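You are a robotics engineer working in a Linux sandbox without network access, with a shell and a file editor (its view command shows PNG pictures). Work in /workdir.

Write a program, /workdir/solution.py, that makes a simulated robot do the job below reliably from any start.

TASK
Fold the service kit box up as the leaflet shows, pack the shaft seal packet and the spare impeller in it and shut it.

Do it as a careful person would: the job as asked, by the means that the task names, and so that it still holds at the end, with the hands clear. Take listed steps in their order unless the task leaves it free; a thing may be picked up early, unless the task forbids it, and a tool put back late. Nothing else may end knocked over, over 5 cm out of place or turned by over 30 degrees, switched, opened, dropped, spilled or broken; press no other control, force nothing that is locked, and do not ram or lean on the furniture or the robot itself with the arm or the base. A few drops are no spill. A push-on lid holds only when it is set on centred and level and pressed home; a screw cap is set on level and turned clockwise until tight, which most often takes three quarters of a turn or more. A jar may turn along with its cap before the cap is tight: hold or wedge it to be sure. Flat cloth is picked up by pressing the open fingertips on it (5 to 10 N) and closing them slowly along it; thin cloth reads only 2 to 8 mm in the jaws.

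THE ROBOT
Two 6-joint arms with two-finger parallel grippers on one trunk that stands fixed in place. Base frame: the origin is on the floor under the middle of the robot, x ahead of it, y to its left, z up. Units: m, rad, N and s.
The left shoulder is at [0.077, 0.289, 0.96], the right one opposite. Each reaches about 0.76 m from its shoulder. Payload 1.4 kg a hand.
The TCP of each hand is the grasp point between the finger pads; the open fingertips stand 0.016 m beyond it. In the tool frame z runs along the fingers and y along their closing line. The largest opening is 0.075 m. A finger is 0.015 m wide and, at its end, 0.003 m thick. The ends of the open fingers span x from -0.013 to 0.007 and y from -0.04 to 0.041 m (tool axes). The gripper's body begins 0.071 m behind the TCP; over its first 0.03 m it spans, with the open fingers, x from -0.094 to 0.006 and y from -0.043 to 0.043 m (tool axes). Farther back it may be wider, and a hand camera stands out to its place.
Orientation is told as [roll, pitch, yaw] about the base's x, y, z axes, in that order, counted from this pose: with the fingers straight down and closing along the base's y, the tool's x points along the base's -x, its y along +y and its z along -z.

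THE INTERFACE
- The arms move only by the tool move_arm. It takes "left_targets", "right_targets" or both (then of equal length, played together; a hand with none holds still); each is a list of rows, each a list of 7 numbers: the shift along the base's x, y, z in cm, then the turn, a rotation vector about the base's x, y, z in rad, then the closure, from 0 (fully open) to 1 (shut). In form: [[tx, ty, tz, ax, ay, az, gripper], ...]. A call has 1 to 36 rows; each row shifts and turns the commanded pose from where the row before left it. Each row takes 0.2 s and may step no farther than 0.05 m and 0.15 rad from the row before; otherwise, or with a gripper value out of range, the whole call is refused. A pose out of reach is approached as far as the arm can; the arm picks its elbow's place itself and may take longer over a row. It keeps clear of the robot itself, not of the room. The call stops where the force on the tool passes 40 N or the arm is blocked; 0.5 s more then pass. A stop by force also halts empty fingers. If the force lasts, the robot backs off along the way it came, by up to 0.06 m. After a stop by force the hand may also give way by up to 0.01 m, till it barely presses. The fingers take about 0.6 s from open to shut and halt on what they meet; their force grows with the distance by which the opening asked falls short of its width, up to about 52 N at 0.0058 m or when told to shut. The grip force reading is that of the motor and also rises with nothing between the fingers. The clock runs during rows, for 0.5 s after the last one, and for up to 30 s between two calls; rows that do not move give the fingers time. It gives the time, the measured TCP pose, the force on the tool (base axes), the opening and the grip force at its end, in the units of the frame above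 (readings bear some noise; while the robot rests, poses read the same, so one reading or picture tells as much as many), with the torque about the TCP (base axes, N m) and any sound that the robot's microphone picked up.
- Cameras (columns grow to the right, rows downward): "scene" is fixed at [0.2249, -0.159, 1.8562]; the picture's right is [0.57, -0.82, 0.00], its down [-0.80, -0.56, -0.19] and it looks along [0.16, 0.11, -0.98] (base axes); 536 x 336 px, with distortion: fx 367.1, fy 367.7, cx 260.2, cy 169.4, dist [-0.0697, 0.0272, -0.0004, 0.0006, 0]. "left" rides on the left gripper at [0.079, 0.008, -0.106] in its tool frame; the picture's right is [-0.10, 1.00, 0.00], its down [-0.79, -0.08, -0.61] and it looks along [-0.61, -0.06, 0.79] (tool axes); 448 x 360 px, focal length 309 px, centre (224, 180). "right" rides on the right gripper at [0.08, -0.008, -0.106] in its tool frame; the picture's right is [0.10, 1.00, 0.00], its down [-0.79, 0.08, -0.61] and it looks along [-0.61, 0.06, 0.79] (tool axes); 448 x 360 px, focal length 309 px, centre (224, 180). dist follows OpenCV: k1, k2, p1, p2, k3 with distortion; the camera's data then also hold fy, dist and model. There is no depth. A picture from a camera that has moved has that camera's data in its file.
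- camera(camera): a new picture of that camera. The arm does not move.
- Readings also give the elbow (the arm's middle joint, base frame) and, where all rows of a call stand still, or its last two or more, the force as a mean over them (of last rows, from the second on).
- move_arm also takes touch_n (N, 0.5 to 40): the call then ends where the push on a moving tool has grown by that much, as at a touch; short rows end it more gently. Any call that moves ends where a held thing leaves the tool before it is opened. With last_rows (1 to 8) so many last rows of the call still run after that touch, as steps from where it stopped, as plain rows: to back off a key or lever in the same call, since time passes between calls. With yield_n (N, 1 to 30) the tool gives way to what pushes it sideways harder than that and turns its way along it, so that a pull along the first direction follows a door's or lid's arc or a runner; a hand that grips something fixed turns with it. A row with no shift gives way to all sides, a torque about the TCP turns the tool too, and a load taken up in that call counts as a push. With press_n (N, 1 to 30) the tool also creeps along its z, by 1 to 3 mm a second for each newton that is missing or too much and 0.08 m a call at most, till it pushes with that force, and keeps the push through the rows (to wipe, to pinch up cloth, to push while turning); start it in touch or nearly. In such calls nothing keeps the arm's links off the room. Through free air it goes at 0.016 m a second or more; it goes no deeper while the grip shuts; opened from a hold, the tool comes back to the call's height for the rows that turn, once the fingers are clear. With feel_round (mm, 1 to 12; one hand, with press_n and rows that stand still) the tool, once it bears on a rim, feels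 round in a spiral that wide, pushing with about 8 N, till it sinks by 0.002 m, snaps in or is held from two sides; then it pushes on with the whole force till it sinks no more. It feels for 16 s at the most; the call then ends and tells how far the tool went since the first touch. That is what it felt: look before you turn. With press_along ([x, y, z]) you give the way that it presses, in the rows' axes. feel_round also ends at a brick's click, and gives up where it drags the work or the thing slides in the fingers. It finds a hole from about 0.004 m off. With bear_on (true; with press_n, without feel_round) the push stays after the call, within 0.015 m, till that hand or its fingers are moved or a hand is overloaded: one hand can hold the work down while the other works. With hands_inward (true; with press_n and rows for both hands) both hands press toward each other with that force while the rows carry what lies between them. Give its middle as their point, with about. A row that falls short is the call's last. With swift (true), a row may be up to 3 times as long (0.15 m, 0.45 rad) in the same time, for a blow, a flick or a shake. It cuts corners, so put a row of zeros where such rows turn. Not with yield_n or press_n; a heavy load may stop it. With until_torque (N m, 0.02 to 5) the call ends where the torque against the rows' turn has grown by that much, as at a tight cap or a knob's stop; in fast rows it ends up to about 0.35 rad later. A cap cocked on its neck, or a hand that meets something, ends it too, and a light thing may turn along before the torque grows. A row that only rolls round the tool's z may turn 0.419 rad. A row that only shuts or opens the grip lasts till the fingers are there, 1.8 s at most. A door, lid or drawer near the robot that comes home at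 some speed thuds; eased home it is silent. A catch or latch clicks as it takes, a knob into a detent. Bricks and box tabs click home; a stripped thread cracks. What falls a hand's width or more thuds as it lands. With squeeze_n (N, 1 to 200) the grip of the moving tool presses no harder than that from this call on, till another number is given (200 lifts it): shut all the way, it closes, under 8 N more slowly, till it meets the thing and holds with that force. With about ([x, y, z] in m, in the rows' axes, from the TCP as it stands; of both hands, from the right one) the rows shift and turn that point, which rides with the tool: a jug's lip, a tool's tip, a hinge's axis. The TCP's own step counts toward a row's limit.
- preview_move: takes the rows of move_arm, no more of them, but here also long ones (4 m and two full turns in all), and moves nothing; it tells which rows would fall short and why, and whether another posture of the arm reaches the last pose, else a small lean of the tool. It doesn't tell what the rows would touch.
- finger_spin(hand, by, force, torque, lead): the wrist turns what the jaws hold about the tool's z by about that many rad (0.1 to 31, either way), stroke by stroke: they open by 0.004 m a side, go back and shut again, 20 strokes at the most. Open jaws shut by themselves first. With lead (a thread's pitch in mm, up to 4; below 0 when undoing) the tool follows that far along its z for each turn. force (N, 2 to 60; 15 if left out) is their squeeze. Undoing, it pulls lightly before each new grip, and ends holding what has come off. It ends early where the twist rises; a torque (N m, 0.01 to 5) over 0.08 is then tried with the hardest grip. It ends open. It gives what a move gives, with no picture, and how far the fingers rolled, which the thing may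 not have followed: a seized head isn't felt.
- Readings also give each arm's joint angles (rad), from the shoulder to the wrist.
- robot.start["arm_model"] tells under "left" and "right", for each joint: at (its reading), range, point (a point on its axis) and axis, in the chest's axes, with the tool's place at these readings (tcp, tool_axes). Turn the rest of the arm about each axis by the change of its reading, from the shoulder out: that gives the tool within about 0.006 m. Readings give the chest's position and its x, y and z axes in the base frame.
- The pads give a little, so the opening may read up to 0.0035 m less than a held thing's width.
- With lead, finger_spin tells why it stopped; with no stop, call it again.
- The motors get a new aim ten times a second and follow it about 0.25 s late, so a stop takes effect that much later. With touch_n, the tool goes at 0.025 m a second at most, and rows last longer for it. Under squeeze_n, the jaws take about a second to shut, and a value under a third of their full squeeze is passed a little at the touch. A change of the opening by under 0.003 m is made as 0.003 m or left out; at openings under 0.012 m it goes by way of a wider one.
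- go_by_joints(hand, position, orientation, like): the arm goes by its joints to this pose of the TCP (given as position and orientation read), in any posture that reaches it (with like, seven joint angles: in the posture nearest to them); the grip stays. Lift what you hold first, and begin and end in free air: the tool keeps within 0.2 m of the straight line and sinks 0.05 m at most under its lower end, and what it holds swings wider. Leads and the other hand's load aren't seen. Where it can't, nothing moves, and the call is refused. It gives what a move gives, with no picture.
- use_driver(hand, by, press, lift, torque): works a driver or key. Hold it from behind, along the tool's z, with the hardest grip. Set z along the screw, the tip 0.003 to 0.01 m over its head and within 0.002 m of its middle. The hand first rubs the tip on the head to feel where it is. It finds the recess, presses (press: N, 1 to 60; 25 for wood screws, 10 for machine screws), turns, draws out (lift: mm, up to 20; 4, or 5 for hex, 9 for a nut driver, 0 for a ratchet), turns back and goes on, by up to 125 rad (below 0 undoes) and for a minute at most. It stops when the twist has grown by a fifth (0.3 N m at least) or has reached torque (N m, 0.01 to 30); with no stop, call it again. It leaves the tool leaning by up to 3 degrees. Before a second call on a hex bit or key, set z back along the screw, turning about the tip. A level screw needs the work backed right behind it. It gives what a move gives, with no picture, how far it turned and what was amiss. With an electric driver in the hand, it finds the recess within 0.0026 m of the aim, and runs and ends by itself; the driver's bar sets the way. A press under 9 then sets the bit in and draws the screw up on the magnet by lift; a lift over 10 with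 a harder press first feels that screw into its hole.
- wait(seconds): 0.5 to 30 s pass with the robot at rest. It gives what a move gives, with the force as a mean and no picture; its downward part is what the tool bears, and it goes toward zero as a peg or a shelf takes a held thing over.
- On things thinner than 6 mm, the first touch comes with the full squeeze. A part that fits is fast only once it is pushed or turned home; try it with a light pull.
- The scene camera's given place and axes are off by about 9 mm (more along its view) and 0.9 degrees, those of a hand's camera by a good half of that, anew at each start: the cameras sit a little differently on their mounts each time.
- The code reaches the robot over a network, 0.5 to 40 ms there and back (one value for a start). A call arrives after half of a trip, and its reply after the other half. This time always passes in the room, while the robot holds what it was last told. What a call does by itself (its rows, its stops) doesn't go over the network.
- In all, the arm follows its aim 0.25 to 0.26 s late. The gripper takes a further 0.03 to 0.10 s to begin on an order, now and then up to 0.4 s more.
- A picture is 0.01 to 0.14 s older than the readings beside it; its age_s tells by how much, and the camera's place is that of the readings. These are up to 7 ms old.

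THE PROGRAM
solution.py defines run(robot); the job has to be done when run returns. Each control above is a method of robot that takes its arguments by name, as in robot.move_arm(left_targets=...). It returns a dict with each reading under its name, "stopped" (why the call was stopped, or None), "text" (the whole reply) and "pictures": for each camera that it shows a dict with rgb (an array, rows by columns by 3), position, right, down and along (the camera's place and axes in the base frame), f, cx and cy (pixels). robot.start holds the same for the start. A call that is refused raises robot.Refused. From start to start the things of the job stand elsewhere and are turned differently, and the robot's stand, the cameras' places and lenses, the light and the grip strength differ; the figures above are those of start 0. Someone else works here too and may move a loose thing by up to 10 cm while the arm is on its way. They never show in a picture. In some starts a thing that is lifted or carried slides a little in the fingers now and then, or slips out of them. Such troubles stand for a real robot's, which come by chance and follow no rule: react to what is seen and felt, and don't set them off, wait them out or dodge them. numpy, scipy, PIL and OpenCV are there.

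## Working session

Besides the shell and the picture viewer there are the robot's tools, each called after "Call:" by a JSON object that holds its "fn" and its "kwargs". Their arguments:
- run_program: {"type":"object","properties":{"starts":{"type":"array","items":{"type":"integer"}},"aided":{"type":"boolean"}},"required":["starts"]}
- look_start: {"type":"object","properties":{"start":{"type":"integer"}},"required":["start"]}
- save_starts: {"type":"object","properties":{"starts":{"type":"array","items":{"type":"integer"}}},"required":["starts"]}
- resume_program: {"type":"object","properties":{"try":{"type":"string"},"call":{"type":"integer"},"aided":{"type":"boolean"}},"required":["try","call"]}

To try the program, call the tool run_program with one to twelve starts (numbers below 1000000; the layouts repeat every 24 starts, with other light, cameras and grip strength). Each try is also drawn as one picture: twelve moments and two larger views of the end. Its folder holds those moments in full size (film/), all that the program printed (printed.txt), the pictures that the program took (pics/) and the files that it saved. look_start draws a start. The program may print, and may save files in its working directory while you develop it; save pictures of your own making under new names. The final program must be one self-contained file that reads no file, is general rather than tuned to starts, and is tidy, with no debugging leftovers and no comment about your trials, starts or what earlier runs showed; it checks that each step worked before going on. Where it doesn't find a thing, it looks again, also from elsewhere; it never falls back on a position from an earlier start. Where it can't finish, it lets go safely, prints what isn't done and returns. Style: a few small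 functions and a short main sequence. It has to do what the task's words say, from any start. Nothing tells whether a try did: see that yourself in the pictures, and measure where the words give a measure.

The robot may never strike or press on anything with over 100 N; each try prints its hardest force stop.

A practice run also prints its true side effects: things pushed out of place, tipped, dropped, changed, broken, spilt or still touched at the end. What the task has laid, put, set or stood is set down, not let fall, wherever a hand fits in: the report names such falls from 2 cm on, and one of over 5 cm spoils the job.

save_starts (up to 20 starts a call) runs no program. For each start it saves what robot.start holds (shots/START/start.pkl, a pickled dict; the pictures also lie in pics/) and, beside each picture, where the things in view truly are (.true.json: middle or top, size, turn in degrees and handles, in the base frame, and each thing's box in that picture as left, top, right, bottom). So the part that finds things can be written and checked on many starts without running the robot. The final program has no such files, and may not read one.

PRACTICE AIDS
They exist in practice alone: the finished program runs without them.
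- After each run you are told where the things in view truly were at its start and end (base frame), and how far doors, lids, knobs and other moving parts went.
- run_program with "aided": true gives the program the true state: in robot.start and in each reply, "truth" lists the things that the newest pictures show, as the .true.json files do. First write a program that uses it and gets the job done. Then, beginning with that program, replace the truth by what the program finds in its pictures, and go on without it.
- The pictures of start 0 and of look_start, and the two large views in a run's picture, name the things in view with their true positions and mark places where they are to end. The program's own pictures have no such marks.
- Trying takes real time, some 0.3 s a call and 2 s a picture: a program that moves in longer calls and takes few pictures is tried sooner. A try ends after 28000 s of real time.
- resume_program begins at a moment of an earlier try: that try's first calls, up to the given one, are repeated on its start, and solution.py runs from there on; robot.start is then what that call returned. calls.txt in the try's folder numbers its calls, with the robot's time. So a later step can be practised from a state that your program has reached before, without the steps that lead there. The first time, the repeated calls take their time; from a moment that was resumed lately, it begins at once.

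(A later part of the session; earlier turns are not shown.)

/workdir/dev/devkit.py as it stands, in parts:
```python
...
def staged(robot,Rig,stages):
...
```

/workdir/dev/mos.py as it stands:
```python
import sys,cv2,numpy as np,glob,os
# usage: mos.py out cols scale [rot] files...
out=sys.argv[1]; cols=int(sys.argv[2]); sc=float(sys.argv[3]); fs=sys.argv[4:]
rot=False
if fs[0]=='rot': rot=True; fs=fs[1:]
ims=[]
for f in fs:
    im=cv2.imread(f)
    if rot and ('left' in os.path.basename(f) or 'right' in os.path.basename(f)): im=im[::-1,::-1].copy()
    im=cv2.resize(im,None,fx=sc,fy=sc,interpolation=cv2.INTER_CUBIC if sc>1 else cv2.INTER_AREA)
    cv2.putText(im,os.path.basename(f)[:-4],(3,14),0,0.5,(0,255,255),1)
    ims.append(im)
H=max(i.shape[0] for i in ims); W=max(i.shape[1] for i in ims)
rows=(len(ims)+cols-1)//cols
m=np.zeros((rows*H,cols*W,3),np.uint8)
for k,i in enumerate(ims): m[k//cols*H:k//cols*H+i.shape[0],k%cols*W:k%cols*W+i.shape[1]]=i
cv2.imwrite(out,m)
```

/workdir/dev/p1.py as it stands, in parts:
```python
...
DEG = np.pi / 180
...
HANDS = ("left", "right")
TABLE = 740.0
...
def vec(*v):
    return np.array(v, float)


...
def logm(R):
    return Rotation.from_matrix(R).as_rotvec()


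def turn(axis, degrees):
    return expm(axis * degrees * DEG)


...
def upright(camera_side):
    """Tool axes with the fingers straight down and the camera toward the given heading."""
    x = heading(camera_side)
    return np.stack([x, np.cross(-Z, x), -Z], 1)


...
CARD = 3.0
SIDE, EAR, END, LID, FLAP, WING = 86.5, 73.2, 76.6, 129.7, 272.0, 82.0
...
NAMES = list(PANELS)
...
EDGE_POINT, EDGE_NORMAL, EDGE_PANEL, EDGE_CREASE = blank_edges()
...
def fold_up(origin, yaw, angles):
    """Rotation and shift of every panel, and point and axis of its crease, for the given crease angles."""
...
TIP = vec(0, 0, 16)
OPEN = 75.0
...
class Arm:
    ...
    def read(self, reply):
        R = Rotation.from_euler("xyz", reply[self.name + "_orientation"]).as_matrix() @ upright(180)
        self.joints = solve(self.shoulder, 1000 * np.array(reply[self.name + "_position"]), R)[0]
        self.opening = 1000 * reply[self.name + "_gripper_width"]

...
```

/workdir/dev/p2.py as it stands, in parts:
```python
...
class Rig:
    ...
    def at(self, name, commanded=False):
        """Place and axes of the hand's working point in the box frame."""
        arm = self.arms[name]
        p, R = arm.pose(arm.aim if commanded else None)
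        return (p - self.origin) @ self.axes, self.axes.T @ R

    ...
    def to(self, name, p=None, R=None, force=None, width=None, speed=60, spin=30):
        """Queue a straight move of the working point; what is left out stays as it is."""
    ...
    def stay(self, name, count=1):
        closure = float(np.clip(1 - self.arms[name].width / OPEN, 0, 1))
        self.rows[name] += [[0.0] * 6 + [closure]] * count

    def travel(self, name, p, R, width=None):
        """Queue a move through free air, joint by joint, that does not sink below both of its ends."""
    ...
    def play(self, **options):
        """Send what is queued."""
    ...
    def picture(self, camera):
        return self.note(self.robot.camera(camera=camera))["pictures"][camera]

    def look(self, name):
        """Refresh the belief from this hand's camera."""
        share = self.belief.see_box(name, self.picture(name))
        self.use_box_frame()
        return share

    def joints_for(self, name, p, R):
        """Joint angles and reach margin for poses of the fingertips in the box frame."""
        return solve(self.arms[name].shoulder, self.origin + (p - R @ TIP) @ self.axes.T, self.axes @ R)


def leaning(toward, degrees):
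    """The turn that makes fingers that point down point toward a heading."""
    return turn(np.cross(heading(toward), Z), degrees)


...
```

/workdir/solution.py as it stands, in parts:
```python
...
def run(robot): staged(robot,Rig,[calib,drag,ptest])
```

```bash
cd /workdir; cat dev/p2.py; cat dev/devkit.py; cat dev/last.sh
```

```text
from p1 import *


# ---------------------------------------------------------------- moving

class Rig:
    """The robot: moves are queued for each hand, in the box frame, and then played together."""

    def __init__(self, robot):
        self.robot = robot
        self.belief = Belief(robot.start)
        self.arms = self.belief.arms
        self.rows = {name: [] for name in HANDS}
        self.origin, self.axes = np.zeros(3), np.eye(3)

    def use_box_frame(self):
        self.origin, self.axes = self.belief.origin, self.belief.axes

    def at(self, name, commanded=False):
        """Place and axes of the hand's working point in the box frame."""
        arm = self.arms[name]
        p, R = arm.pose(arm.aim if commanded else None)
        return (p - self.origin) @ self.axes, self.axes.T @ R

    def push(self, name):
        return self.arms[name].push() @ self.axes

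    def to(self, name, p=None, R=None, force=None, width=None, speed=60, spin=30):
        """Queue a straight move of the working point; what is left out stays as it is."""
        arm = self.arms[name]
        p0, R0 = self.at(name, commanded=True)
        force0, width0 = arm.force @ self.axes, arm.width
        shift = np.zeros(3) if p is None else p - p0
        rotation = np.zeros(3) if R is None else logm(R @ R0.T)
        more = np.zeros(3) if force is None else force - force0
        seconds = np.linalg.norm([shift / speed, rotation / (spin * DEG), more / 15], axis=1).max()
        count = max(1, int(np.ceil(seconds / 0.2)))
        for u in np.arange(1, count + 1) / count:
            self.rows[name].append(arm.row(
                self.origin + self.axes @ (p0 + u * shift), self.axes @ expm(u * rotation) @ R0,
                self.axes @ (force0 + u * more), width0 if width is None else width0 + u * (width - width0)))

    def stay(self, name, count=1):
        closure = float(np.clip(1 - self.arms[name].width / OPEN, 0, 1))
        self.rows[name] += [[0.0] * 6 + [closure]] * count

    def travel(self, name, p, R, width=None):
        """Queue a move through free air, joint by joint, that does not sink below both of its ends."""
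        arm = self.arms[name]
        start = arm.aim + arm.slack(arm.aim)
        goal = solve(arm.shoulder, self.origin + self.axes @ (p - R @ arm.point), self.axes @ R)[0]
        share = np.linspace(0, 1, 25)
        poses = [chain(arm.shoulder, start + u * (goal - start))[:2] for u in share]
        length = sum(max(np.linalg.norm(b[0] - a[0]) / 36, np.linalg.norm(logm(b[1] @ a[1].T)) / 0.11)
                     for a, b in zip(poses, poses[1:]))
        count = int(length * 1.15) + 1
        for u in np.arange(1, count + 1) / count:
            tcp, axes = chain(arm.shoulder, start + u * (goal - start))[:2]
            self.rows[name].append(arm.row(tcp + axes @ arm.point, axes, np.zeros(3),
                                           arm.width if width is None else width))

    def play(self, **options):
        """Send what is queued."""
        count = max(map(len, self.rows.values()))
        for name in HANDS:
            if self.rows[name]:
                self.stay(name, count - len(self.rows[name]))
        rows, self.rows = {n: r for n, r in self.rows.items() if r}, {name: [] for name in HANDS}
        for i in range(0, count, 36):
            reply = self.note(self.robot.move_arm(**{n + "_targets": r[i:i + 36] for n, r in rows.items()}, **options))
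            if reply["stopped"] or "out of reach" in reply["text"]:
                for name in rows:
                    self.arms[name].rest()
                raise Stuck("a move was cut short: " + str(reply["stopped"] or reply["text"][:300]))

    def note(self, reply):
        for name, arm in self.arms.items():
            if name + "_position" in reply:
                arm.read(reply)
        return reply

    def picture(self, camera):
        return self.note(self.robot.camera(camera=camera))["pictures"][camera]

    def look(self, name):
        """Refresh the belief from this hand's camera."""
        share = self.belief.see_box(name, self.picture(name))
        self.use_box_frame()
        return share

    def joints_for(self, name, p, R):
        """Joint angles and reach margin for poses of the fingertips in the box frame."""
        return solve(self.arms[name].shoulder, self.origin + (p - R @ TIP) @ self.axes.T, self.axes @ R)


def leaning(toward, degrees):
    """The turn that makes fingers that point down point toward a heading."""
    return turn(np.cross(heading(toward), Z), degrees)


def calibrate(rig, name):
    """Look at the flat blank from several postures to learn where this arm and its camera truly are."""
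    axes = np.array([leaning(toward, lean) @ upright(side) for lean in (10, 28)
                     for toward in range(0, 360, 45) for side in range(0, 360, 30)])
    places = 110 * Z - 40 * axes[:, :, 2] * [1, 1, 0]
    joints, margin = rig.joints_for(name, places, axes)
    usable = np.flatnonzero((margin > 0.12) & (np.abs(joints[:, 5]) < 1.4))
    wrists = joints[usable, 3:] * [1, 1, 0.5]
    chosen = [np.linalg.norm(wrists - wrists.mean(0), axis=1).argmin()]
    while len(chosen) < 5:
        chosen.append(np.linalg.norm(wrists[:, None] - wrists[chosen], axis=2).min(1).argmax())
    pictures = []
    for i in sorted(usable[chosen], key=lambda i: joints[i, 5]):
        rig.travel(name, places[i], axes[i], width=OPEN)
        rig.stay(name)
        rig.play()
        pictures.append(rig.picture(name))
        print(name, rig.belief.see_box(name, pictures[-1]))
    rig.belief.see_fingertips(name, pictures)
    rig.use_box_frame()
import sys,os,pickle,glob,time,numpy as np,cv2
np.set_printoptions(precision=1,suppress=True,linewidth=220)
SHORT={'left side':'side-','right side':'side+','left front ear':'front ear-','right front ear':'front ear+','left back ear':'back ear-','right back ear':'back ear+',
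 'front wall':'front','wall top':'top','inner wall':'inner','back wall':'back','lid':'lid','lid flap':'flap','left lid wing':'wing-','right lid wing':'wing+'}
AB={'side-':'s-','side+':'s+','front ear-':'fe-','front ear+':'fe+','back ear-':'be-','back ear+':'be+','front':'fr','top':'tp','inner':'in','back':'bk','lid':'ld','flap':'fl','wing-':'w-','wing+':'w+'}
class Spy:
    "wraps the robot: counts calls, keeps the truth"
    def __init__(s,robot):
        s.r=robot; s.start=robot.start; s.Refused=robot.Refused; s.T={}; s.n=0; s.pics=[]; s.take(robot.start)
    def take(s,r):
        if 'clock' in r: s.clock=r['clock']
        if 'left_position' in r: s.last=r
        t=r.get('truth',[]); t=t if isinstance(t,list) else t['things']
        for x in t: n=x['name'].replace('service kit box ',''); s.T[SHORT.get(n,n)]=x
    def __getattr__(s,k):
        f=getattr(s.r,k)
        def g(**kw):
            r=f(**kw); s.n+=1; s.take(r)
            if k!='preview_move':
                odd=[l for l in r['text'].split('\n') if l and not l.startswith(('left_','right_','clock','chest','left joints','right joints'))]
                if odd and k!='camera': print('   !',s.n,str(odd)[:300])
            if k=='camera': s.pics.append(dict(n=s.n,cam=kw['camera'],pic=r['pictures'][kw['camera']],r={a:b for a,b in s.last.items() if a.startswith(('left_','right_'))},T=dict(s.T)))
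            return r
        return g
    def ang(s,n): return s.T[n]['now']
    def box(s): b=s.T['service kit box']; return np.array(b['centre'])*1000,b['yaw']
def show(rig,tag,hands='',est=False):
    s=rig.robot; o=[f'[{s.n} {s.clock:.0f}s] {tag}']
    for h,a in rig.arms.items():
        if h[0] in hands: o.append(f"{h[0]}:{rig.at(h)[0]} P{rig.push(h)} w{a.opening:.1f} g{s.last[h+'_grasp_force']}")
    if 'service kit box' in s.T:
        c,y=s.box(); o.append(f"box{c.round().astype(int)} {y:.0f} t{s.T['service kit box']['tilt']}")
        o.append(' '.join(f"{AB[n]}={t['now']:.0f}" for n,t in s.T.items() if abs(t.get('now',0))>0.9))
    if est: o.append(f"| est{rig.belief.x[:4]} "+' '.join(f"{AB[n]}={rig.belief.angle(n):.0f}" for n in AB if abs(rig.belief.angle(n))>0.9))
    print(*o)
def key(r): return f"{r['clock']:.1f}_"+'_'.join(f'{v:.3f}' for v in list(r['left_position'])+list(r['right_position']))
def staged(robot,Rig,stages):
    "runs the stages; after each one a checkpoint is saved, which a resumed run picks up"
    sys.stdout=open('log.txt','w',buffering=1)
    spy=Spy(robot); first=0; rig=None
    if robot.start['clock']>0:
        best=None
        for f in glob.glob('/workdir/dev/ck/*.key'):
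            v=np.loadtxt(f); d=abs(v[0]-spy.clock)*0.003+np.abs(v[1:]-np.r_[spy.last['left_position'],spy.last['right_position']]).sum()
            if best is None or d<best[0]: best=(d,f)
        print('resume',best); rig,name,spy.T,spy.n=pickle.load(open(best[1][:-4]+'.pkl','rb')); rig.robot=spy; spy.take(robot.start); rig.note(robot.start)
        for h,a in rig.arms.items(): a.cal=rig.belief.x[rig.belief.CAL[h]]
        first=[f.__name__ for f in stages].index(name)+1
    else: rig=Rig(spy)
    try:
        for f in stages[first:]:
            f(rig); spy.take(spy.wait(seconds=0.5)); show(rig,'== '+f.__name__,est=True)
            rig.robot=None; p=f"/workdir/dev/ck/{os.path.basename(os.getcwd())}_{f.__name__}"
            pickle.dump((rig,f.__name__,spy.T,spy.n),open(p+'.pkl','wb')); rig.robot=spy
            np.savetxt(p+'.key',np.r_[spy.clock,spy.last['left_position'],spy.last['right_position']])
    except Exception:
        import traceback; print(traceback.format_exc()[-1500:]); show(rig,'failed','lr',True)
    pickle.dump(spy.pics,open('pics.pkl','wb'))
#!/bin/bash
# prints log of newest run and makes a mosaic of its pictures
cd /workdir; R=$(ls -d runs/*/ | sort -V | tail -1); echo $R
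cat $R/log.txt 2>/dev/null | cut -c1-260 | tail -${4:-80}
python3 dev/mos.py dev/out/m.png ${1:-4} ${2:-0.9} rot $(ls $R/pics/*.png | grep -v /000_ | tail -${3:-12})
```

```bash
cd /workdir; cat dev/p3.py; cat solution.py
```

```text
from p2 import *
from itertools import product

# ---------------------------------------------------------------- choosing postures

BALLS = np.array([[0, 0, 8, 10], [-20, 0, -35, 35], [-44, 0, -100, 56], [-44, 0, -166, 68], [85, 0, -120, 35],
                  [25, 0, -110, 28]], float)
READY = {"left": vec(300, 330, 930), "right": vec(300, -330, 930)}


def other(name):
    return HANDS[name == "left"]


def balls(tips, axes):
    return tips[..., None, :] + np.einsum("...ij,kj->...ki", axes, BALLS[:, :3] - TIP)


def ease(rig, name, tips, axes):
    """How well an arm follows each path of fingertip poses: 1 or more is comfortable, below 0 impossible."""
    joints, margin = rig.joints_for(name, tips, axes)
    x, _, z = np.moveaxis(rig.origin + balls(tips, axes) @ rig.axes.T, -1, 0)
    trunk = np.hypot(np.maximum(x - 140, 0), np.maximum(np.abs(z - 843) - 53, 0)) - np.clip(BALLS[:, 3], 30, 58)
    worst = np.minimum(margin / 0.15, np.minimum(trunk.min(-1), z[..., 4] - TABLE - 45) / 20).min(-1)
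    return np.minimum(worst, 1.5) - 0.1 * np.abs(joints[..., 5]).max(-1)


def clearance(points, tips, axes):
    """Distance from a shut hand in each pose to the nearest of the points."""
    local = np.einsum("...ki,...ij->...kj", points - tips[..., None, :], axes)
    x, y, back = local[..., 0], np.abs(local[..., 1]), -local[..., 2]
    fingers = np.max([-back, x - 7, (-x - 6 - 1.1 * back) / 1.5, -x - 96, (y - 3 - 0.5 * back) / 1.1, y - 58], 0)
    return np.minimum(fingers, np.linalg.norm(local + TIP - BALLS[4, :3], axis=-1) - 35).min(-1)


def postures(leans, step):
    """Tool axes with the fingers leaning in all directions and the camera on all sides, and their lean."""
    choices = list(product(leans, range(0, 360, step), range(0, 360, step)))
    return np.array([leaning(toward, lean) @ upright(side) for lean, toward, side in choices]), np.array(choices)[:, 0]


HOLD_AXES, HOLD_LEAN = postures((12, 24, 36), 45)
PUSH_AXES, PUSH_LEAN = postures((8, 18, 28, 38), 30)


def share_out(rig, tips, axes, cost, places, card):
    """Pick the working hand and one of its paths, and where and how the other hand holds the card down."""
    hold_tips = np.repeat(places, len(HOLD_AXES), 0)[:, None]
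    hold_axes = np.tile(HOLD_AXES, (len(places), 1, 1))[:, None]
    room = np.minimum(clearance(card, hold_tips, hold_axes)[:, 0] / 8 - 1.5, 0) - np.tile(HOLD_LEAN, len(places)) / 120
    best = None
    for name in HANDS:
        work = ease(rig, name, tips, axes) - cost
        hold = ease(rig, other(name), np.concatenate([hold_tips, hold_tips + 70 * Z], 1), hold_axes[:, [0, 0]]) + room
        i, j = np.argsort(-work)[:30], np.argsort(-hold)[:150]
        a, b = balls(tips[i], axes[i]), balls(hold_tips[j, 0], hold_axes[j, 0])
        gap = np.linalg.norm(a[:, None, :, :, None] - b[None, :, None, None], axis=-1) - BALLS[:, 3:] - BALLS[:, 3]
        total = work[i, None] + hold[j] + np.minimum(gap.min((2, 3, 4)) / 20 - 1.5, 0)
        u, v = np.unravel_index(total.argmax(), total.shape)
        if best is None or total[u, v] > best[0]:
            best = total[u, v], name, i[u], hold_tips[j[v], 0], hold_axes[j[v], 0]
    return best


def panel_frame(rig, name, **angles):
    """Rotation and shift of a panel in the box frame, with some creases set to other angles."""
    values = [angles.get(n, rig.belief.angle(n)) for n in NAMES]
    rotations, shifts = fold_up(np.zeros(3), 0, values)[:2]
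    return (rotations, shifts) if name is None else (rotations[NAMES.index(name)], shifts[NAMES.index(name)])


def raised_card(rig, *states):
    """Outline points of the card that stand above the table, now and in the states to come."""
    points = []
    for angles in ({},) + states:
        rotations, shifts = panel_frame(rig, None, **angles)
        points.append((np.einsum("nij,nj->ni", rotations[EDGE_PANEL], EDGE_POINT) + shifts[EDGE_PANEL])[::3])
    points = np.concatenate(points)
    return np.r_[points[points[:, 2] > 12], [-1000 * Z]]


# ---------------------------------------------------------------- folding

def withdraw(rig, *names):
    """Lift the hands off and take them to their own sides."""
    for name in names:
        rig.arms[name].point = TIP
        rig.to(name, force=np.zeros(3))
        p = rig.at(name, commanded=True)[0]
        rig.to(name, p + max(0, 100 - p[2]) * Z, speed=100)
        rig.travel(name, (READY[name] - rig.origin) @ rig.axes, rig.axes.T @ leaning(0, 15) @ upright(180))
    rig.play()


def hold_down(rig, name, place, axes):
    rig.arms[name].point = TIP
    rig.travel(name, place + 100 * Z, axes, width=0)
    rig.to(name, place + 14 * Z, speed=100)
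    rig.to(name, place + 1 * Z, speed=25)
    rig.to(name, force=-13 * Z)
    rig.play(squeeze_n=14)


def edge_paths(crease, out, slides):
    """Postures for working on a flap from its free edge: the jaws close across its crease."""
    along = np.cross(out, Z)
    facing = np.arctan2(along[1], along[0]) / DEG
    choices = list(product(slides, (0, 180), range(-36, 37, 6)))
    return (np.array([crease + slide * np.abs(along) for slide, _, _ in choices]),
            np.array([turn(out, lean) @ upright(facing + side) for _, side, lean in choices]),
            np.array([abs(lean) / 60 + abs(slide) / 300 for slide, _, lean in choices]))


def pinch_poses(creases, axes, out, length, tilt):
    tips, turned = [], []
    for degrees in (-4, tilt):
        T = turn(np.cross(out, Z), degrees)
        tips.append(creases + (length - 66) * out + CARD * Z + T @ (OPEN / 2 * out))
        turned.append(T @ axes)
    return np.stack([tips[0] + 70 * Z] + tips, 1), np.stack([turned[0]] + turned, 1)


def lift_edge(rig, name, crease, axes, out, length, tilt):
    """Pin the card inside a crease with one finger, squeeze the flap's edge with the other, and tilt the hand."""
    arm, along = rig.arms[name], np.cross(out, Z)
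    inner = -np.sign(out @ axes[:, 1])
    corner = 6 * abs(axes[2, 0])
    pin = crease + (length - 66) * out + (CARD + corner) * Z
    arm.point = TIP + inner * OPEN / 2 * Y
    rig.to(name, pin + 12 * Z, turn(along, -4) @ axes)
    rig.to(name, pin, speed=25)
    rig.to(name, force=-20 * Z)
    rig.play()
    arm.point = TIP + inner * 33 * Y
    rig.to(name, pin, width=0)
    rig.stay(name, 5)
    rig.play(squeeze_n=14)
    rig.debug("pinched", name)
    arm.point = TIP + inner * arm.opening / 2 * Y
    rig.to(name, R=turn(along, tilt) @ axes, spin=20)
    rig.stay(name, 15)
    rig.play()
    rig.debug("tilted", name)
    rig.to(name, force=np.zeros(3))
    arm.point = TIP + inner * OPEN / 2 * Y
    rig.to(name, pin + 6 * Z + 3 * out, width=OPEN)
    rig.stay(name, 3)
    rig.to(name, R=axes)
    rig.play()
    rig.debug("opened", name)


def hook_point(out, length, angle):
    """Where the tip of an upright finger bears on a flap that stands at this angle, from its crease."""
    c, s = np.cos(angle * DEG), np.sin(angle * DEG)
    if angle < 90:
        return (length * c + CARD / 2) * out + max(5, length * s - 12) * Z
    return ((length - 12) * c + CARD / 2 * s) * out + ((length - 13.5) * s + CARD / 2 * (1 - c)) * Z


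def fold_flap(rig, panel, crease, out, length, slides, places, over):
    creases, axes, cost = edge_paths(crease, out, slides)
    tips, turned = pinch_poses(creases, axes, out, length, 35)
    sweep = np.array([hook_point(out, length, a) - OPEN / 2 * out for a in (20, 90, over)])
    tips, turned = np.concatenate([tips, creases[:, None] + sweep], 1), np.concatenate([turned, np.stack([axes] * 3, 1)], 1)
    score, name, i, place, hold = share_out(rig, tips, turned, cost, places, raised_card(rig, {panel: over}))
    crease, axes, arm = creases[i], axes[i], rig.arms[name]
    print(panel, score, name, crease, axes[:, 2] * 10, axes[:, 0] * 10, place, hold[:, 2] * 10)
    arm.point = TIP
    rig.travel(name, tips[i, 0] + 30 * Z - 30 * out, turned[i, 0], width=OPEN)
    rig.stay(name)
    rig.play()
    print(rig.look(name))
    hold_down(rig, other(name), place, hold)
    lift_edge(rig, name, crease, axes, out, length, 35)
    arm.point = TIP + np.sign(out @ axes[:, 1]) * OPEN / 2 * Y
    corner = 6 * abs(axes[2, 0]) * Z
    for angle in np.linspace(18, over, 14):
        normal = np.cos(angle * DEG) * Z - np.sin(angle * DEG) * out
        rig.to(name, crease + corner + hook_point(out, length, angle), force=(1 + angle / 70) * (normal if angle > 90 else -out), speed=30)
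        if 40 < angle < 50: rig.play(); rig.debug("swept", name)
    rig.stay(name, 50)
    rig.play()
    rig.debug("over", name)
    for angle in np.linspace(over, 0.45 * over, 7):
        rig.to(name, crease + corner + hook_point(out, length, angle), force=np.zeros(3))
    withdraw(rig, name)
    withdraw(rig, other(name))


BASE_PLACES = np.array([[x, y, CARD] for x in (-40, 0, 40) for y in (-50, 0, 50)])
LID_PLACES = np.array([[x, y, CARD] for x in (-40, 0, 40) for y in (145, 190, 235)])


def fold_side(rig, m):
    fold_flap(rig, "side" + "+-"[m < 0], m * SIDE * X, m * X, 53.5, (-45, 0, 45), BASE_PLACES, 138)


def fold_ear(rig, m, n, over=135):
    panel = ("front" if n < 0 else "back") + " ear" + "+-"[m < 0]

    def contact(angle):
        R, t = panel_frame(rig, panel, **{panel: angle})
        return R @ vec(m * 120, n * (EAR + 40), 0) + t, R[:, 2]

    path = np.array([contact(a)[0] - 8 * contact(a)[1] for a in (-15, -15, 45, 90, over)])
    path[0, 2] += 60
    tips, axes = np.broadcast_to(path, (len(PUSH_AXES), 5, 3)), np.stack([PUSH_AXES] * 5, 1)
    score, name, i, place, hold = share_out(rig, tips, axes, PUSH_LEAN / 50, BASE_PLACES, raised_card(rig, {panel: 90}, {panel: over}))
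    axes, arm = PUSH_AXES[i], rig.arms[name]
    print(panel, score, name, axes[:, 2] * 10, axes[:, 0] * 10, place, hold[:, 2] * 10)
    rise = np.arange(0, 30, 2.0)[:, None]
    surface = np.concatenate([vec(x, y, 0) + rise * vec(-1.1 * (x < 0), np.sign(y) * 0.35, -1) for x in (-6, 6) for y in (-3, 3)]) @ axes.T
    surface = surface[surface[:, 2] < 18]

    def tip(angle):
        point, normal = contact(angle)
        return point - normal * (surface @ normal).max(), normal

    arm.point = TIP
    rig.travel(name, tip(-20)[0] + 70 * Z, axes, width=OPEN)
    rig.stay(name)
    rig.play()
    print(rig.look(name))
    hold_down(rig, other(name), place, hold)
    rig.to(name, tip(-20)[0] + 40 * Z, width=0)
    rig.stay(name, 5)
    rig.to(name, tip(-20)[0])
    for angle in np.linspace(-5, over, 15):
        rig.to(name, tip(angle)[0], force=0.8 * tip(angle)[1], speed=40)
    rig.stay(name, 45)
    rig.play()
    rig.debug("over", name)
    for angle in np.linspace(over, 50, 7):
        rig.to(name, tip(angle)[0], force=np.zeros(3))
    withdraw(rig, name)
    withdraw(rig, other(name))
import sys; sys.path.insert(0,'/workdir/dev')
from p3 import *
from devkit import *
def dbg(g,tag,h=''): show(g,tag,h[:1])
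Rig.debug=dbg
def truebox(g):
    c,yaw=g.robot.box(); g.belief.x[:2]=c[:2]; g.belief.x[3]=yaw; g.use_box_frame()
def trueang(g):
    g.picture('scene')
    for n in NAMES[1:]:
        if n in g.robot.T and abs(g.robot.ang(n)-g.belief.angle(n))>1.5: g.belief.expect(n,g.robot.ang(n),2)
    g.belief.loosen(2,0.5)
def calib(g):
    truebox(g); withdraw(g,*HANDS)
    for h in HANDS: calibrate(g,h); withdraw(g,h)
def pusher(g,h,p,lean):
    d=(g.origin+g.axes@p-g.arms[h].shoulder)@g.axes; az=np.arctan2(d[1],d[0])/DEG
    return leaning(az,lean)@upright(az+180)
def drag(g):
    P={'left':vec(0,150,3),'right':vec(-40,-120,3)}
    d=(vec(430,70,0)-g.origin*[1,1,0])@g.axes; dy=18-g.belief.x[3]; T=turn(Z,dy)
    for h,p in P.items(): g.travel(h,p+60*Z,pusher(g,h,p,25),width=0)
    g.play()
    for h,p in P.items(): g.to(h,p+10*Z); g.to(h,p,speed=25); g.to(h,force=-9*Z); g.stay(h)
    g.play(); show(g,'down','lr'); p0={h:g.at(h)[0] for h in P}
    n=12
    for k in range(1,n+1):
        for h,p in P.items():
            q=turn(Z,dy*k/n)@p+d*k/n
            g.to(h,q,force=-9*Z+3.2*unit(q-g.at(h,True)[0])*(k<n),speed=200)
    g.play(); show(g,'dragged','lr'); p1={h:g.at(h)[0] for h in P}
    for h in P: g.to(h,force=0*Z); g.to(h,g.at(h,True)[0]+90*Z,speed=100,width=75); g.stay(h)
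    g.play()
    u,v=p0['left']-p0['right'],p1['left']-p1['right']; an=(np.arctan2(v[1],v[0])-np.arctan2(u[1],u[0]))/DEG
    g.belief.x[:2]+=(g.axes@(p1['left']-turn(Z,an)@p0['left']))[:2]; g.belief.x[3]+=an; g.belief.loosen(6,3); show(g,'guess','',1); print(g.look('right'),g.look('left'))
    withdraw(g,*HANDS)
def side1(g): fold_side(g,1); trueang(g)
def side2(g): fold_side(g,-1); trueang(g)
def ear1(g): fold_ear(g,1,-1); trueang(g)
def ear2(g): fold_ear(g,-1,-1); trueang(g)



def ptest(g):
    name='left'; arm=g.arms[name]
    for m in(1,-1):
      out=m*X; along=np.cross(out,Z); crease=vec(m*86.5,45,0); panel='side'+'+-'[m<0]
      g.travel(name,crease+100*Z-10*out,turn(X,-18)@upright(90),width=75); g.stay(name); g.play(); print(g.look(name))
      hold_down(g,'right',vec(-m*30,-60,3),leaning(45,25)@upright(200))
      for (press,sq,w),lean in product(((18,200,65),(26,9,0),(20,7,0),(26,12,0)),(8,18,30)):
        axes=turn(X,-lean)@upright(90); inner=-np.sign(out@axes[:,1]); corner=6*abs(axes[2,0])
        pin=crease-17*out+(3+corner)*Z
        arm.point=TIP+inner*37.5*Y; p=pin
        g.to(name,p+14*Z,turn(along,-4)@axes,width=75); g.stay(name,2); g.to(name,p,speed=25); g.to(name,force=-press*Z); g.play()
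        tl=lambda: logm(g.at(name)[1]@axes.T)@along/DEG
        o=[f'{m} {press,sq,w,lean} t{tl():.1f} z{g.at(name)[0][2]-p[2]:.1f}']
        arm.point=TIP+inner*(32.5 if w else 35)*Y
        g.to(name,p+5*out*(w>0),width=w); g.stay(name,5); g.play(squeeze_n=sq)
        arm.point=TIP+inner*arm.opening/2*Y; gf=lambda: g.robot.last[name+'_grasp_force']; o.append(f'w{arm.opening:.1f} g{gf()} x{(g.at(name)[0]-crease)@out:.1f} t{tl():.1f}')
        q=g.at(name)[0]; q[2]=pin[2]
        for t in(0,5,10):
            g.to(name,q,R=turn(along,t)@axes,spin=20); g.stay(name,10 if t==10 else 1); g.play(); o.append(f'| t{tl():.1f} a{g.robot.ang(panel):.1f} w{arm.opening:.1f} g{gf()}')
        print(*o)
        g.to(name,R=turn(along,0)@axes,force=0*Z); g.to(name,q+12*Z,width=75); g.stay(name,2); g.play()
      withdraw(g,name); withdraw(g,'right')
def run(robot): staged(robot,Rig,[calib,drag,ptest])
```

```bash
cd /workdir; cp dev/p3.py dev/p3_old.py; cat > dev/p3.py <<'EOF'
from p2 import *
from itertools import product

# ---------------------------------------------------------------- choosing postures

# balls that cover an open hand, from its fingertips: fingers, body, wrist, camera; then two for the forearm
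BALLS = np.array([[0, 38, -10], [0, -38, -10], [-20, 35, -55], [-20, -35, -55], [-44, 0, -116], [-44, 0, -182],
                  [85, 0, -136], [25, 0, -126]], float)
RADII = vec(8, 8, 32, 32, 60, 72, 30, 28, 70, 55)
READY = {"left": vec(300, 330, 930), "right": vec(300, -330, 930)}


def other(name):
    return HANDS[name == "left"]


def arm_balls(rig, name, tips, axes):
    """Joint angles, reach margin and the balls' centres (base frame) for poses of the fingertips."""
    joints, margin = rig.joints_for(name, tips, axes)
    hand = rig.origin + (tips[..., None, :] + np.einsum("...ij,kj->...ki", axes, BALLS)) @ rig.axes.T

    def link(pitch):
        return np.stack([np.sin(pitch) * np.cos(joints[..., 0]), np.sin(pitch) * np.sin(joints[..., 0]), np.cos(pitch)], -1)

    wrist = hand[..., 5, :] - 74 * link(joints[..., 1:4].sum(-1))
    forearm = wrist - 100 * link(joints[..., 1:3].sum(-1))
    return joints, margin, np.concatenate([hand, wrist[..., None, :], forearm[..., None, :]], -2)


def ease(rig, name, tips, axes):
    """How well an arm follows each path of fingertip poses: 1 or more is comfortable, below 0 impossible."""
    joints, margin, centres = arm_balls(rig, name, tips, axes)
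    x, _, z = np.moveaxis(centres[..., :8, :], -1, 0)
    trunk = np.hypot(np.maximum(x - 140, 0), np.maximum(np.abs(z - 843) - 53, 0)) - np.clip(RADII[:8], 30, 58)
    worst = np.minimum(margin / 0.15, np.minimum(trunk.min(-1), z[..., 6] - TABLE - 45) / 20).min(-1)
    return np.minimum(worst, 1.5) - 0.1 * np.abs(joints[..., 5]).max(-1)


def clearance(points, tips, axes, opening):
    """Distance from a hand in each pose to the nearest of the points."""
    local = np.einsum("...ki,...ij->...kj", points - tips[..., None, :], axes)
    x, y, back = local[..., 0], np.abs(local[..., 1]) - opening / 2, -local[..., 2]
    fingers = np.max([-back, x - 7, (-x - 6 - 1.1 * back) / 1.5, -x - 96, (y - 3 - 0.5 * back) / 1.1, y - 58], 0)
    return np.minimum(fingers, np.linalg.norm(local - BALLS[6], axis=-1) - 35).min(-1)


def postures(leans, step):
    """Tool axes with the fingers leaning in all directions and the camera on all sides, and their lean."""
    choices = list(product(leans, range(0, 360, step), range(0, 360, step)))
    return np.array([leaning(toward, lean) @ upright(side) for lean, toward, side in choices]), np.array(choices)[:, 0]


def level_postures(leans, step):
    """Tool axes with both fingertips at one height, and their lean."""
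    choices = list(product(leans, range(0, 360, step)))
    return np.array([leaning(side, lean) @ upright(side) for lean, side in choices]), np.abs(choices)[:, 0]


HOLD_AXES, HOLD_LEAN = level_postures(range(-40, 41, 10), 15)
PUSH_AXES, PUSH_LEAN = postures((8, 18, 28, 38), 30)


def share_out(rig, tips, axes, cost, places, card):
    """Pick the working hand and one of its paths, and where and how the other hand holds the card down."""
    hold_tips = np.repeat(places, len(HOLD_AXES), 0)[:, None]
    hold_axes = np.tile(HOLD_AXES, (len(places), 1, 1))[:, None]
    room = np.minimum(clearance(card, hold_tips, hold_axes, OPEN)[:, 0] / 6 - 1.5, 0) - np.tile(HOLD_LEAN, len(places)) / 150
    best = None
    for name in HANDS:
        work = ease(rig, name, tips, axes) - cost
        hold = ease(rig, other(name), np.concatenate([hold_tips, hold_tips + 80 * Z], 1), hold_axes[:, [0, 0]]) + room
        i, j = np.argsort(-work)[:40], np.argsort(-hold)[:200]
        a, b = arm_balls(rig, name, tips[i], axes[i])[2], arm_balls(rig, other(name), hold_tips[j, 0], hold_axes[j, 0])[2]
        gap = np.linalg.norm(a[:, None, :, :, None] - b[None, :, None, None], axis=-1) - RADII[:, None] - RADII
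        total = work[i, None] + hold[j] + np.minimum(gap.min((2, 3, 4)) / 15 - 2, 0)
        u, v = np.unravel_index(total.argmax(), total.shape)
        if best is None or total[u, v] > best[0]:
            best = total[u, v], name, i[u], hold_tips[j[v], 0], hold_axes[j[v], 0], (work[i[u]], hold[j[v]], gap[u, v].min())
    return best


def panel_frame(rig, name, **angles):
    """Rotation and shift of a panel in the box frame, with some creases set to other angles."""
    values = [angles.get(n, rig.belief.angle(n)) for n in NAMES]
    rotations, shifts = fold_up(np.zeros(3), 0, values)[:2]
    return (rotations, shifts) if name is None else (rotations[NAMES.index(name)], shifts[NAMES.index(name)])


def raised_card(rig, *states):
    """Outline points of the card that stand above the table, now and in the states to come."""
    points = []
    for angles in ({},) + states:
        rotations, shifts = panel_frame(rig, None, **angles)
        points.append((np.einsum("nij,nj->ni", rotations[EDGE_PANEL], EDGE_POINT) + shifts[EDGE_PANEL])[::3])
    points = np.concatenate(points)
    return np.r_[points[points[:, 2] > 12], [-1000 * Z]]


# ---------------------------------------------------------------- folding

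def withdraw(rig, *names):
    """Lift the hands off and take them to their own sides."""
    for name in names:
        rig.to(name, force=np.zeros(3))
        rig.arms[name].point = TIP
        p = rig.at(name, commanded=True)[0]
        rig.to(name, p + max(0, 100 - p[2]) * Z, speed=100)
        rig.travel(name, (READY[name] - rig.origin) @ rig.axes, rig.axes.T @ leaning(0, 15) @ upright(180), width=OPEN)
    rig.play()


def approach(rig, name, tip, axes):
    rig.arms[name].point = TIP
    rig.travel(name, tip, axes, width=OPEN)
    rig.stay(name)
    rig.play()
    return rig.look(name)


def team_up(rig, tips, axes, cost, places, *states):
    """Pin the card with one hand and bring the other to the start of the best path. Returns that hand and path."""
    score, name, i, place, hold, parts = share_out(rig, tips, axes, cost, places, raised_card(rig, *states))
    print(name, np.array(parts), "z", axes[i, 0, :, 2] * 10, "x", axes[i, 0, :, 0] * 10, "hold", place, hold[:, 2] * 10, hold[:, 0] * 10)
    holder = other(name)
    a = approach(rig, holder, place + 100 * Z, hold)
    place = place + 6 * abs(hold[2, 0]) * Z
    rig.to(holder, place + 14 * Z, speed=100)
    rig.to(holder, place, speed=25)
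    rig.to(holder, force=-18 * Z)
    rig.play()
    print("looks", a, approach(rig, name, tips[i, 0], axes[i, 0]))
    return name, i


def edge_choices(crease, out, slides):
    """Postures for working on a flap from its free edge: the jaws close across its crease."""
    along = np.cross(out, Z)
    facing = np.arctan2(along[1], along[0]) / DEG
    choices = list(product(slides, (0, 180), range(-36, 37, 6)))
    return (np.array([crease + slide * np.abs(along) for slide, _, _ in choices]),
            np.array([turn(out, lean) @ upright(facing + side) for _, side, lean in choices]),
            np.array([abs(lean) / 60 + abs(slide) / 300 for slide, _, lean in choices]))


def tilted(creases, axes, out, stations):
    """Fingertip poses for stations of (place of one fingertip from the crease, which one, tilt of the hand)."""
    turns = [turn(np.cross(out, Z), tilt) for _, _, tilt in stations]
    tips = [creases + place - side * OPEN / 2 * T @ out for (place, side, _), T in zip(stations, turns)]
    return np.stack(tips, 1), np.stack([T @ axes for T in turns], 1)


def lift_edge(rig, name, crease, axes, out, length, tilt):
    """Pin the card inside a crease with one finger, squeeze the flap's edge with the other, and tilt the hand."""
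    arm, along = rig.arms[name], np.cross(out, Z)
    inner = -np.sign(out @ axes[:, 1])
    pin = crease + (length - 70) * out + (CARD + 6 * abs(axes[2, 0])) * Z
    arm.point = TIP + inner * OPEN / 2 * Y
    rig.to(name, pin + 14 * Z, turn(along, -4) @ axes, speed=100)
    rig.stay(name, 2)
    rig.to(name, pin, speed=25)
    rig.to(name, force=-24 * Z)
    rig.play()
    arm.point = TIP + inner * 35 * Y
    rig.to(name, pin, width=0)
    rig.stay(name, 5)
    rig.play(squeeze_n=10)
    rig.debug("pinched", name)
    arm.point = TIP + inner * arm.opening / 2 * Y
    rig.to(name, R=turn(along, tilt) @ axes, spin=20)
    rig.stay(name, 35)
    rig.play()
    rig.debug("tilted", name)
    rig.to(name, force=np.zeros(3))
    arm.point = TIP + inner * OPEN / 2 * Y
    rig.to(name, pin + 6 * Z + 8 * out, width=OPEN)
    rig.stay(name, 3)
    rig.play()
    rig.debug("opened", name)


def hook_station(out, length, angle, tilt):
    """The outer fingertip under a flap that stands at this angle, 13 mm inside its edge."""
    c, s = np.cos(angle * DEG), np.sin(angle * DEG)
    radius, behind = length - 13, CARD / 2 + 13 / np.tan(min(angle - tilt, 90) * DEG)
    return (radius * c + behind * s) * out + max(4, CARD / 2 + radius * s - behind * c) * Z, 1, tilt


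def fold_flap(rig, panel, crease, out, length, slides, places, over, tilt=40, hook=-15):
    creases, axes, cost = edge_choices(crease, out, slides)
    pin = (length - 70) * out
    sweep = [hook_station(out, length, a, np.interp(a, (40, 90), (hook, 0))) for a in np.linspace(22, over, 14)]
    stations = [(pin + 90 * Z, -1, -4), (pin, -1, -4), (pin, -1, tilt)] + sweep[::4] + sweep[-1:]
    name, i = team_up(rig, *tilted(creases, axes, out, stations), cost, places, {panel: over})
    crease, axes, arm, along = creases[i], axes[i], rig.arms[name], np.cross(out, Z)
    lift_edge(rig, name, crease, axes, out, length, tilt)
    crease = crease + 6 * abs(axes[2, 0]) * Z
    arm.point = TIP + np.sign(out @ axes[:, 1]) * OPEN / 2 * Y
    rig.to(name, crease + (length + 12) * out + 30 * Z, axes)
    rig.to(name, crease + (length + 8) * out + 5 * Z, turn(along, hook) @ axes)
    for k, (angle, (place, _, lean)) in enumerate(zip(np.linspace(22, over, 14), sweep)):
        normal = np.cos(angle * DEG) * Z - np.sin(angle * DEG) * out
        rig.to(name, crease + place, turn(along, lean) @ axes, force=(0.5 + angle / 70) * normal, speed=30)
        if k in (0, 2, 5): rig.play(); rig.debug(f"swept {angle:.0f} {place}", name)
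    rig.stay(name, 50)
    rig.play()
    rig.debug("over", name)
    for place, _, _ in sweep[:4:-1]:
        rig.to(name, crease + place, force=np.zeros(3))
    withdraw(rig, name)
    withdraw(rig, other(name))


BASE_PLACES = np.array([[x, y, CARD] for x in (-35, 0, 35) for y in (-35, 0, 35)])
LID_PLACES = np.array([[x, y, CARD] for x in (-35, 0, 35) for y in (165, 200, 235)])


def fold_side(rig, m):
    fold_flap(rig, "side" + "+-"[m < 0], m * SIDE * X, m * X, 53.5, (-45, 0, 45), BASE_PLACES * [1, 1.8, 1], 138)


def fold_ear(rig, m, n, over=135):
    panel = ("front" if n < 0 else "back") + " ear" + "+-"[m < 0]

    def contact(angle):
        R, t = panel_frame(rig, panel, **{panel: angle})
        return R @ vec(m * 120, n * (EAR + 40), 0) + t, R[:, 2]

    path = np.array([contact(a)[0] - 8 * contact(a)[1] for a in (-15, -15, 45, 90, over)])
    path[0, 2] += 70
    tips, axes = np.broadcast_to(path, (len(PUSH_AXES), 5, 3)), np.stack([PUSH_AXES] * 5, 1)
    name, i = team_up(rig, tips, axes, PUSH_LEAN / 50, BASE_PLACES, {panel: 90}, {panel: over})
    axes, arm = PUSH_AXES[i], rig.arms[name]
    rise = np.arange(0, 30, 2.0)[:, None]
    surface = np.concatenate([vec(x, y, 0) + rise * vec(-1.1 * (x < 0), np.sign(y) * 0.35, -1) for x in (-6, 6) for y in (-3, 3)]) @ axes.T
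    surface = surface[surface[:, 2] < 18]

    def tip(angle):
        point, normal = contact(angle)
        return point - normal * (surface @ normal).max(), normal

    rig.to(name, tip(-20)[0] + 40 * Z, width=0)
    rig.stay(name, 5)
    rig.to(name, tip(-20)[0])
    for k, angle in enumerate(np.linspace(-5, over, 15)):
        rig.to(name, tip(angle)[0], force=0.8 * tip(angle)[1], speed=40)
        if k in (4, 9): rig.play(); rig.debug(f"swept {angle:.0f}", name)
    rig.stay(name, 45)
    rig.play()
    rig.debug("over", name)
    for angle in np.linspace(over, 50, 7):
        rig.to(name, tip(angle)[0], force=np.zeros(3))
    withdraw(rig, name)
    withdraw(rig, other(name))
EOF
python3 - <<'EOF'
s=open('/workdir/solution.py').read()
s=s[:s.index('\n\n\ndef ptest')]+"\ndef run(robot): staged(robot,Rig,[calib,drag,side1,side2,ear1,ear2])\n"
open('/workdir/solution.py','w').write(s)
EOF
ls dev/ck; rm -f dev/ck/*ptest* dev/ck/*side* dev/ck/*ear*
```

```text
030_start21_calib.key
030_start21_calib.pkl
030_start21_drag.key
030_start21_drag.pkl
033_start21_ptest.key
033_start21_ptest.pkl
```

Call:
{"fn": "resume_program", "kwargs": {"try": "030_start21", "call": 32, "aided": true}}

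```text
start 21: the program ran to its end; ended at 82 s after 8 calls; force stops 0; side effects: kit box is still touched; picture: runs/034_start21/film.png
truly, at the start (base frame, m): service kit box middle [0.501, 0.055, 0.741], turned 19.0 degrees; shaft seal packet middle [0.767, -0.179, 0.749], turned -83.0 degrees; service kit box inside top [0.5, 0.056, 0.743], turned 19.0 degrees; spare impeller middle [0.632, -0.221, 0.748], turned -42.0 degrees; service kit box lid flap middle [0.407, 0.334, 0.741], turned to 0.0 degrees (shut 90.0, open 0.0); service kit box left front ear middle [0.426, -0.079, 0.741], turned to -0.0 degrees (shut 90.0, open 0.0); service kit box lid middle [0.436, 0.245, 0.741], turned to 0.0 degrees (shut 90.0, open 0.0); service kit box left side middle [0.393, 0.018, 0.741], turned to -0.0 degrees (shut 90.0, open 0.0); service kit box left lid wing middle [0.339, 0.216, 0.741], turned to 0.0 degrees (shut 90.0, open 0.0); service kit box right lid wing middle [0.532, 0.281, 0.741], turned to 0.0 degrees (shut 90.0, open 0.0); service kit box inner wall middle [0.552, -0.1, 0.741], turned to -0.0 degrees (shut 90.0, open 0.0); service kit box wall top middle [0.543, -0.072, 0.741], turned to -0.0 degrees (shut 90.0, open 0.0); service kit box front wall middle [0.534, -0.043, 0.741], turned to -0.0 degrees (shut 90.0, open 0.0); service kit box left back ear middle [0.361, 0.116, 0.741], turned to 0.0 degrees (shut 90.0, open 0.0); service kit box back wall middle [0.468, 0.152, 0.741], turned to -0.0 degrees (shut 90.0, open 0.0); service kit box right back ear middle [0.575, 0.188, 0.741], turned to 0.0 degrees (shut 90.0, open 0.0)
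truly, at the end (base frame, m): service kit box middle [0.446, 0.076, 0.741], turned 18.0 degrees; shaft seal packet middle [0.767, -0.179, 0.749], turned -83.0 degrees; service kit box inside top [0.445, 0.077, 0.743], turned 18.0 degrees; spare impeller middle [0.632, -0.221, 0.748], turned -42.0 degrees; service kit box front wall middle [0.478, -0.022, 0.741], turned to -0.0 degrees (shut 90.0, open 0.0); service kit box right back ear middle [0.52, 0.209, 0.742], turned to 0.1 degrees (shut 90.0, open 0.0); service kit box right side middle [0.553, 0.111, 0.742], turned to 0.3 degrees (shut 90.0, open 0.0); service kit box left front ear middle [0.371, -0.057, 0.742], turned to 0.0 degrees (shut 90.0, open 0.0); service kit box wall top middle [0.488, -0.051, 0.742], turned to 0.6 degrees (shut 90.0, open 0.0); service kit box back wall middle [0.413, 0.174, 0.742], turned to 0.0 degrees (shut 90.0, open 0.0); service kit box left side middle [0.338, 0.04, 0.742], turned to 0.1 degrees (shut 90.0, open 0.0); service kit box inner wall middle [0.497, -0.079, 0.742], turned to -0.0 degrees (shut 90.0, open 0.0); service kit box right lid wing middle [0.478, 0.302, 0.742], turned to 0.2 degrees (shut 90.0, open 0.0); service kit box right front ear middle [0.585, 0.014, 0.742], turned to 0.1 degrees (shut 90.0, open 0.0); service kit box lid middle [0.382, 0.267, 0.742], turned to -0.0 degrees (shut 90.0, open 0.0); service kit box left back ear middle [0.306, 0.137, 0.742], turned to 0.1 degrees (shut 90.0, open 0.0)
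truly, parts that move: service kit box lid flap turns from 90 (shut) to 0 (open) degrees: 0 at the start, 0 to 0 on the way, 0 at the end; service kit box left front ear turns from 90 (shut) to 0 (open) degrees: -0 at the start, -0 to -0 on the way, 0 at the end; service kit box lid turns from 90 (shut) to 0 (open) degrees: 0 at the start, 0 to 0 on the way, -0 at the end; service kit box left side turns from 90 (shut) to 0 (open) degrees: -0 at the start, -0 to 0.1 on the way, 0.1 at the end; service kit box left lid wing turns from 90 (shut) to 0 (open) degrees: 0 at the start, 0 to 0.3 on the way, 0.3 at the end; service kit box right lid wing turns from 90 (shut) to 0 (open) degrees: 0 at the start, 0 to 0.2 on the way, 0.2 at the end; service kit box inner wall turns from 90 (shut) to 0 (open) degrees: -0 at the start, -0 to -0 on the way, -0 at the end; service kit box wall top turns from 90 (shut) to 0 (open) degrees: -0 at the start, -0 to 0.6 on the way, 0.6 at the end
```

```bash
cd /workdir; dev/last.sh 4 0.8 12
```

```text
runs/034_start21/
resume (np.float64(0.00040000000000001146), '/workdir/dev/ck/030_start21_drag.key')
left [ 0.7  1.3 32.5] z [-0.6 -5.  -8.6] x [-0.3  8.7 -5. ] hold [-35. -63.   3.] [ 4.8  1.3 -8.7] [-8.4 -2.2 -5. ]
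looks 0.9694656488549618 0.975609756097561
[39 74s] pinched l:[71.2 49.9  2.6] P[  0.1   0.8 -20.7] w68.0 g6.2 box[445  75 741] 18 t0 
   ! 40 ['stops so far: 1', 'stopped in row 36 (left hand): the arm was blocked (hand on something outside); the commanded pose is now the measured one']
Traceback (most recent call last):
  File "/workdir/dev/devkit.py", line 52, in staged
    f(rig); spy.take(spy.wait(seconds=0.5)); show(rig,'== '+f.__name__,est=True)
    ~^^^^^
  File "solution.py", line 37, in side1
    def side1(g): fold_side(g,1); trueang(g)
                  ~~~~~~~~~^^^^^
  File "/workdir/dev/p3.py", line 218, in fold_side
    fold_flap(rig, "side" + "+-"[m < 0], m * SIDE * X, m * X, 53.5, (-45, 0, 45), BASE_PLACES * [1, 1.8, 1], 138)
    ~~~~~~~~~^^^^^^^^^^^^^^^^^^^^^^^^^^^^^^^^^^^^^^^^^^^^^^^^^^^^^^^^^^^^^^^^^^^^^^^^^^^^^^^^^^^^^^^^^^^^^^^^^^^^
  File "/workdir/dev/p3.py", line 195, in fold_flap
    lift_edge(rig, name, crease, axes, out, length, tilt)
    ~~~~~~~~~^^^^^^^^^^^^^^^^^^^^^^^^^^^^^^^^^^^^^^^^^^^^
  File "/workdir/dev/p3.py", line 171, in lift_edge
    rig.play()
    ~~~~~~~~^^
  File "/workdir/dev/p2.py", line 74, in play
    raise Stuck("a move was cut short: " + str(reply["stopped"] or reply["text"][:300]))
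p1.Stuck: a move was cut short: stopped in row 36 (left hand): the arm was blocked (hand on something outside); the commanded pose is now the measured one

[40 82s] failed l:[ 47.6  48.4 -13.5] P[-0.3  0.2  0.7] w0.0 g45.5 r:[-33.7 -61.8   6.8] P[  0.6   0.3 -19. ] w75.0 g0.1 box[446  76 741] 18 t0  | est[448.7  63.6 742.6  17.1] 
```

```bash
cd /workdir; python3 - <<'EOF'
s=open('dev/p3.py').read()
s=s.replace('''    rig.to(name, R=turn(along, tilt) @ axes, spin=20)
    rig.stay(name, 35)
''','''    for t in (4, 10, 16, 22, 28, 34, tilt):
        rig.to(name, R=turn(along, t) @ axes, spin=20); rig.play(); rig.debug(f"t{t} {logm(rig.at(name)[1] @ axes.T) / DEG}", name)
    rig.stay(name, 10); rig.play(); rig.debug("held", name); rig.picture(name)
    rig.stay(name, 15)
''')
open('dev/p3.py','w').write(s)
EOF
```

```text
(no output)
```

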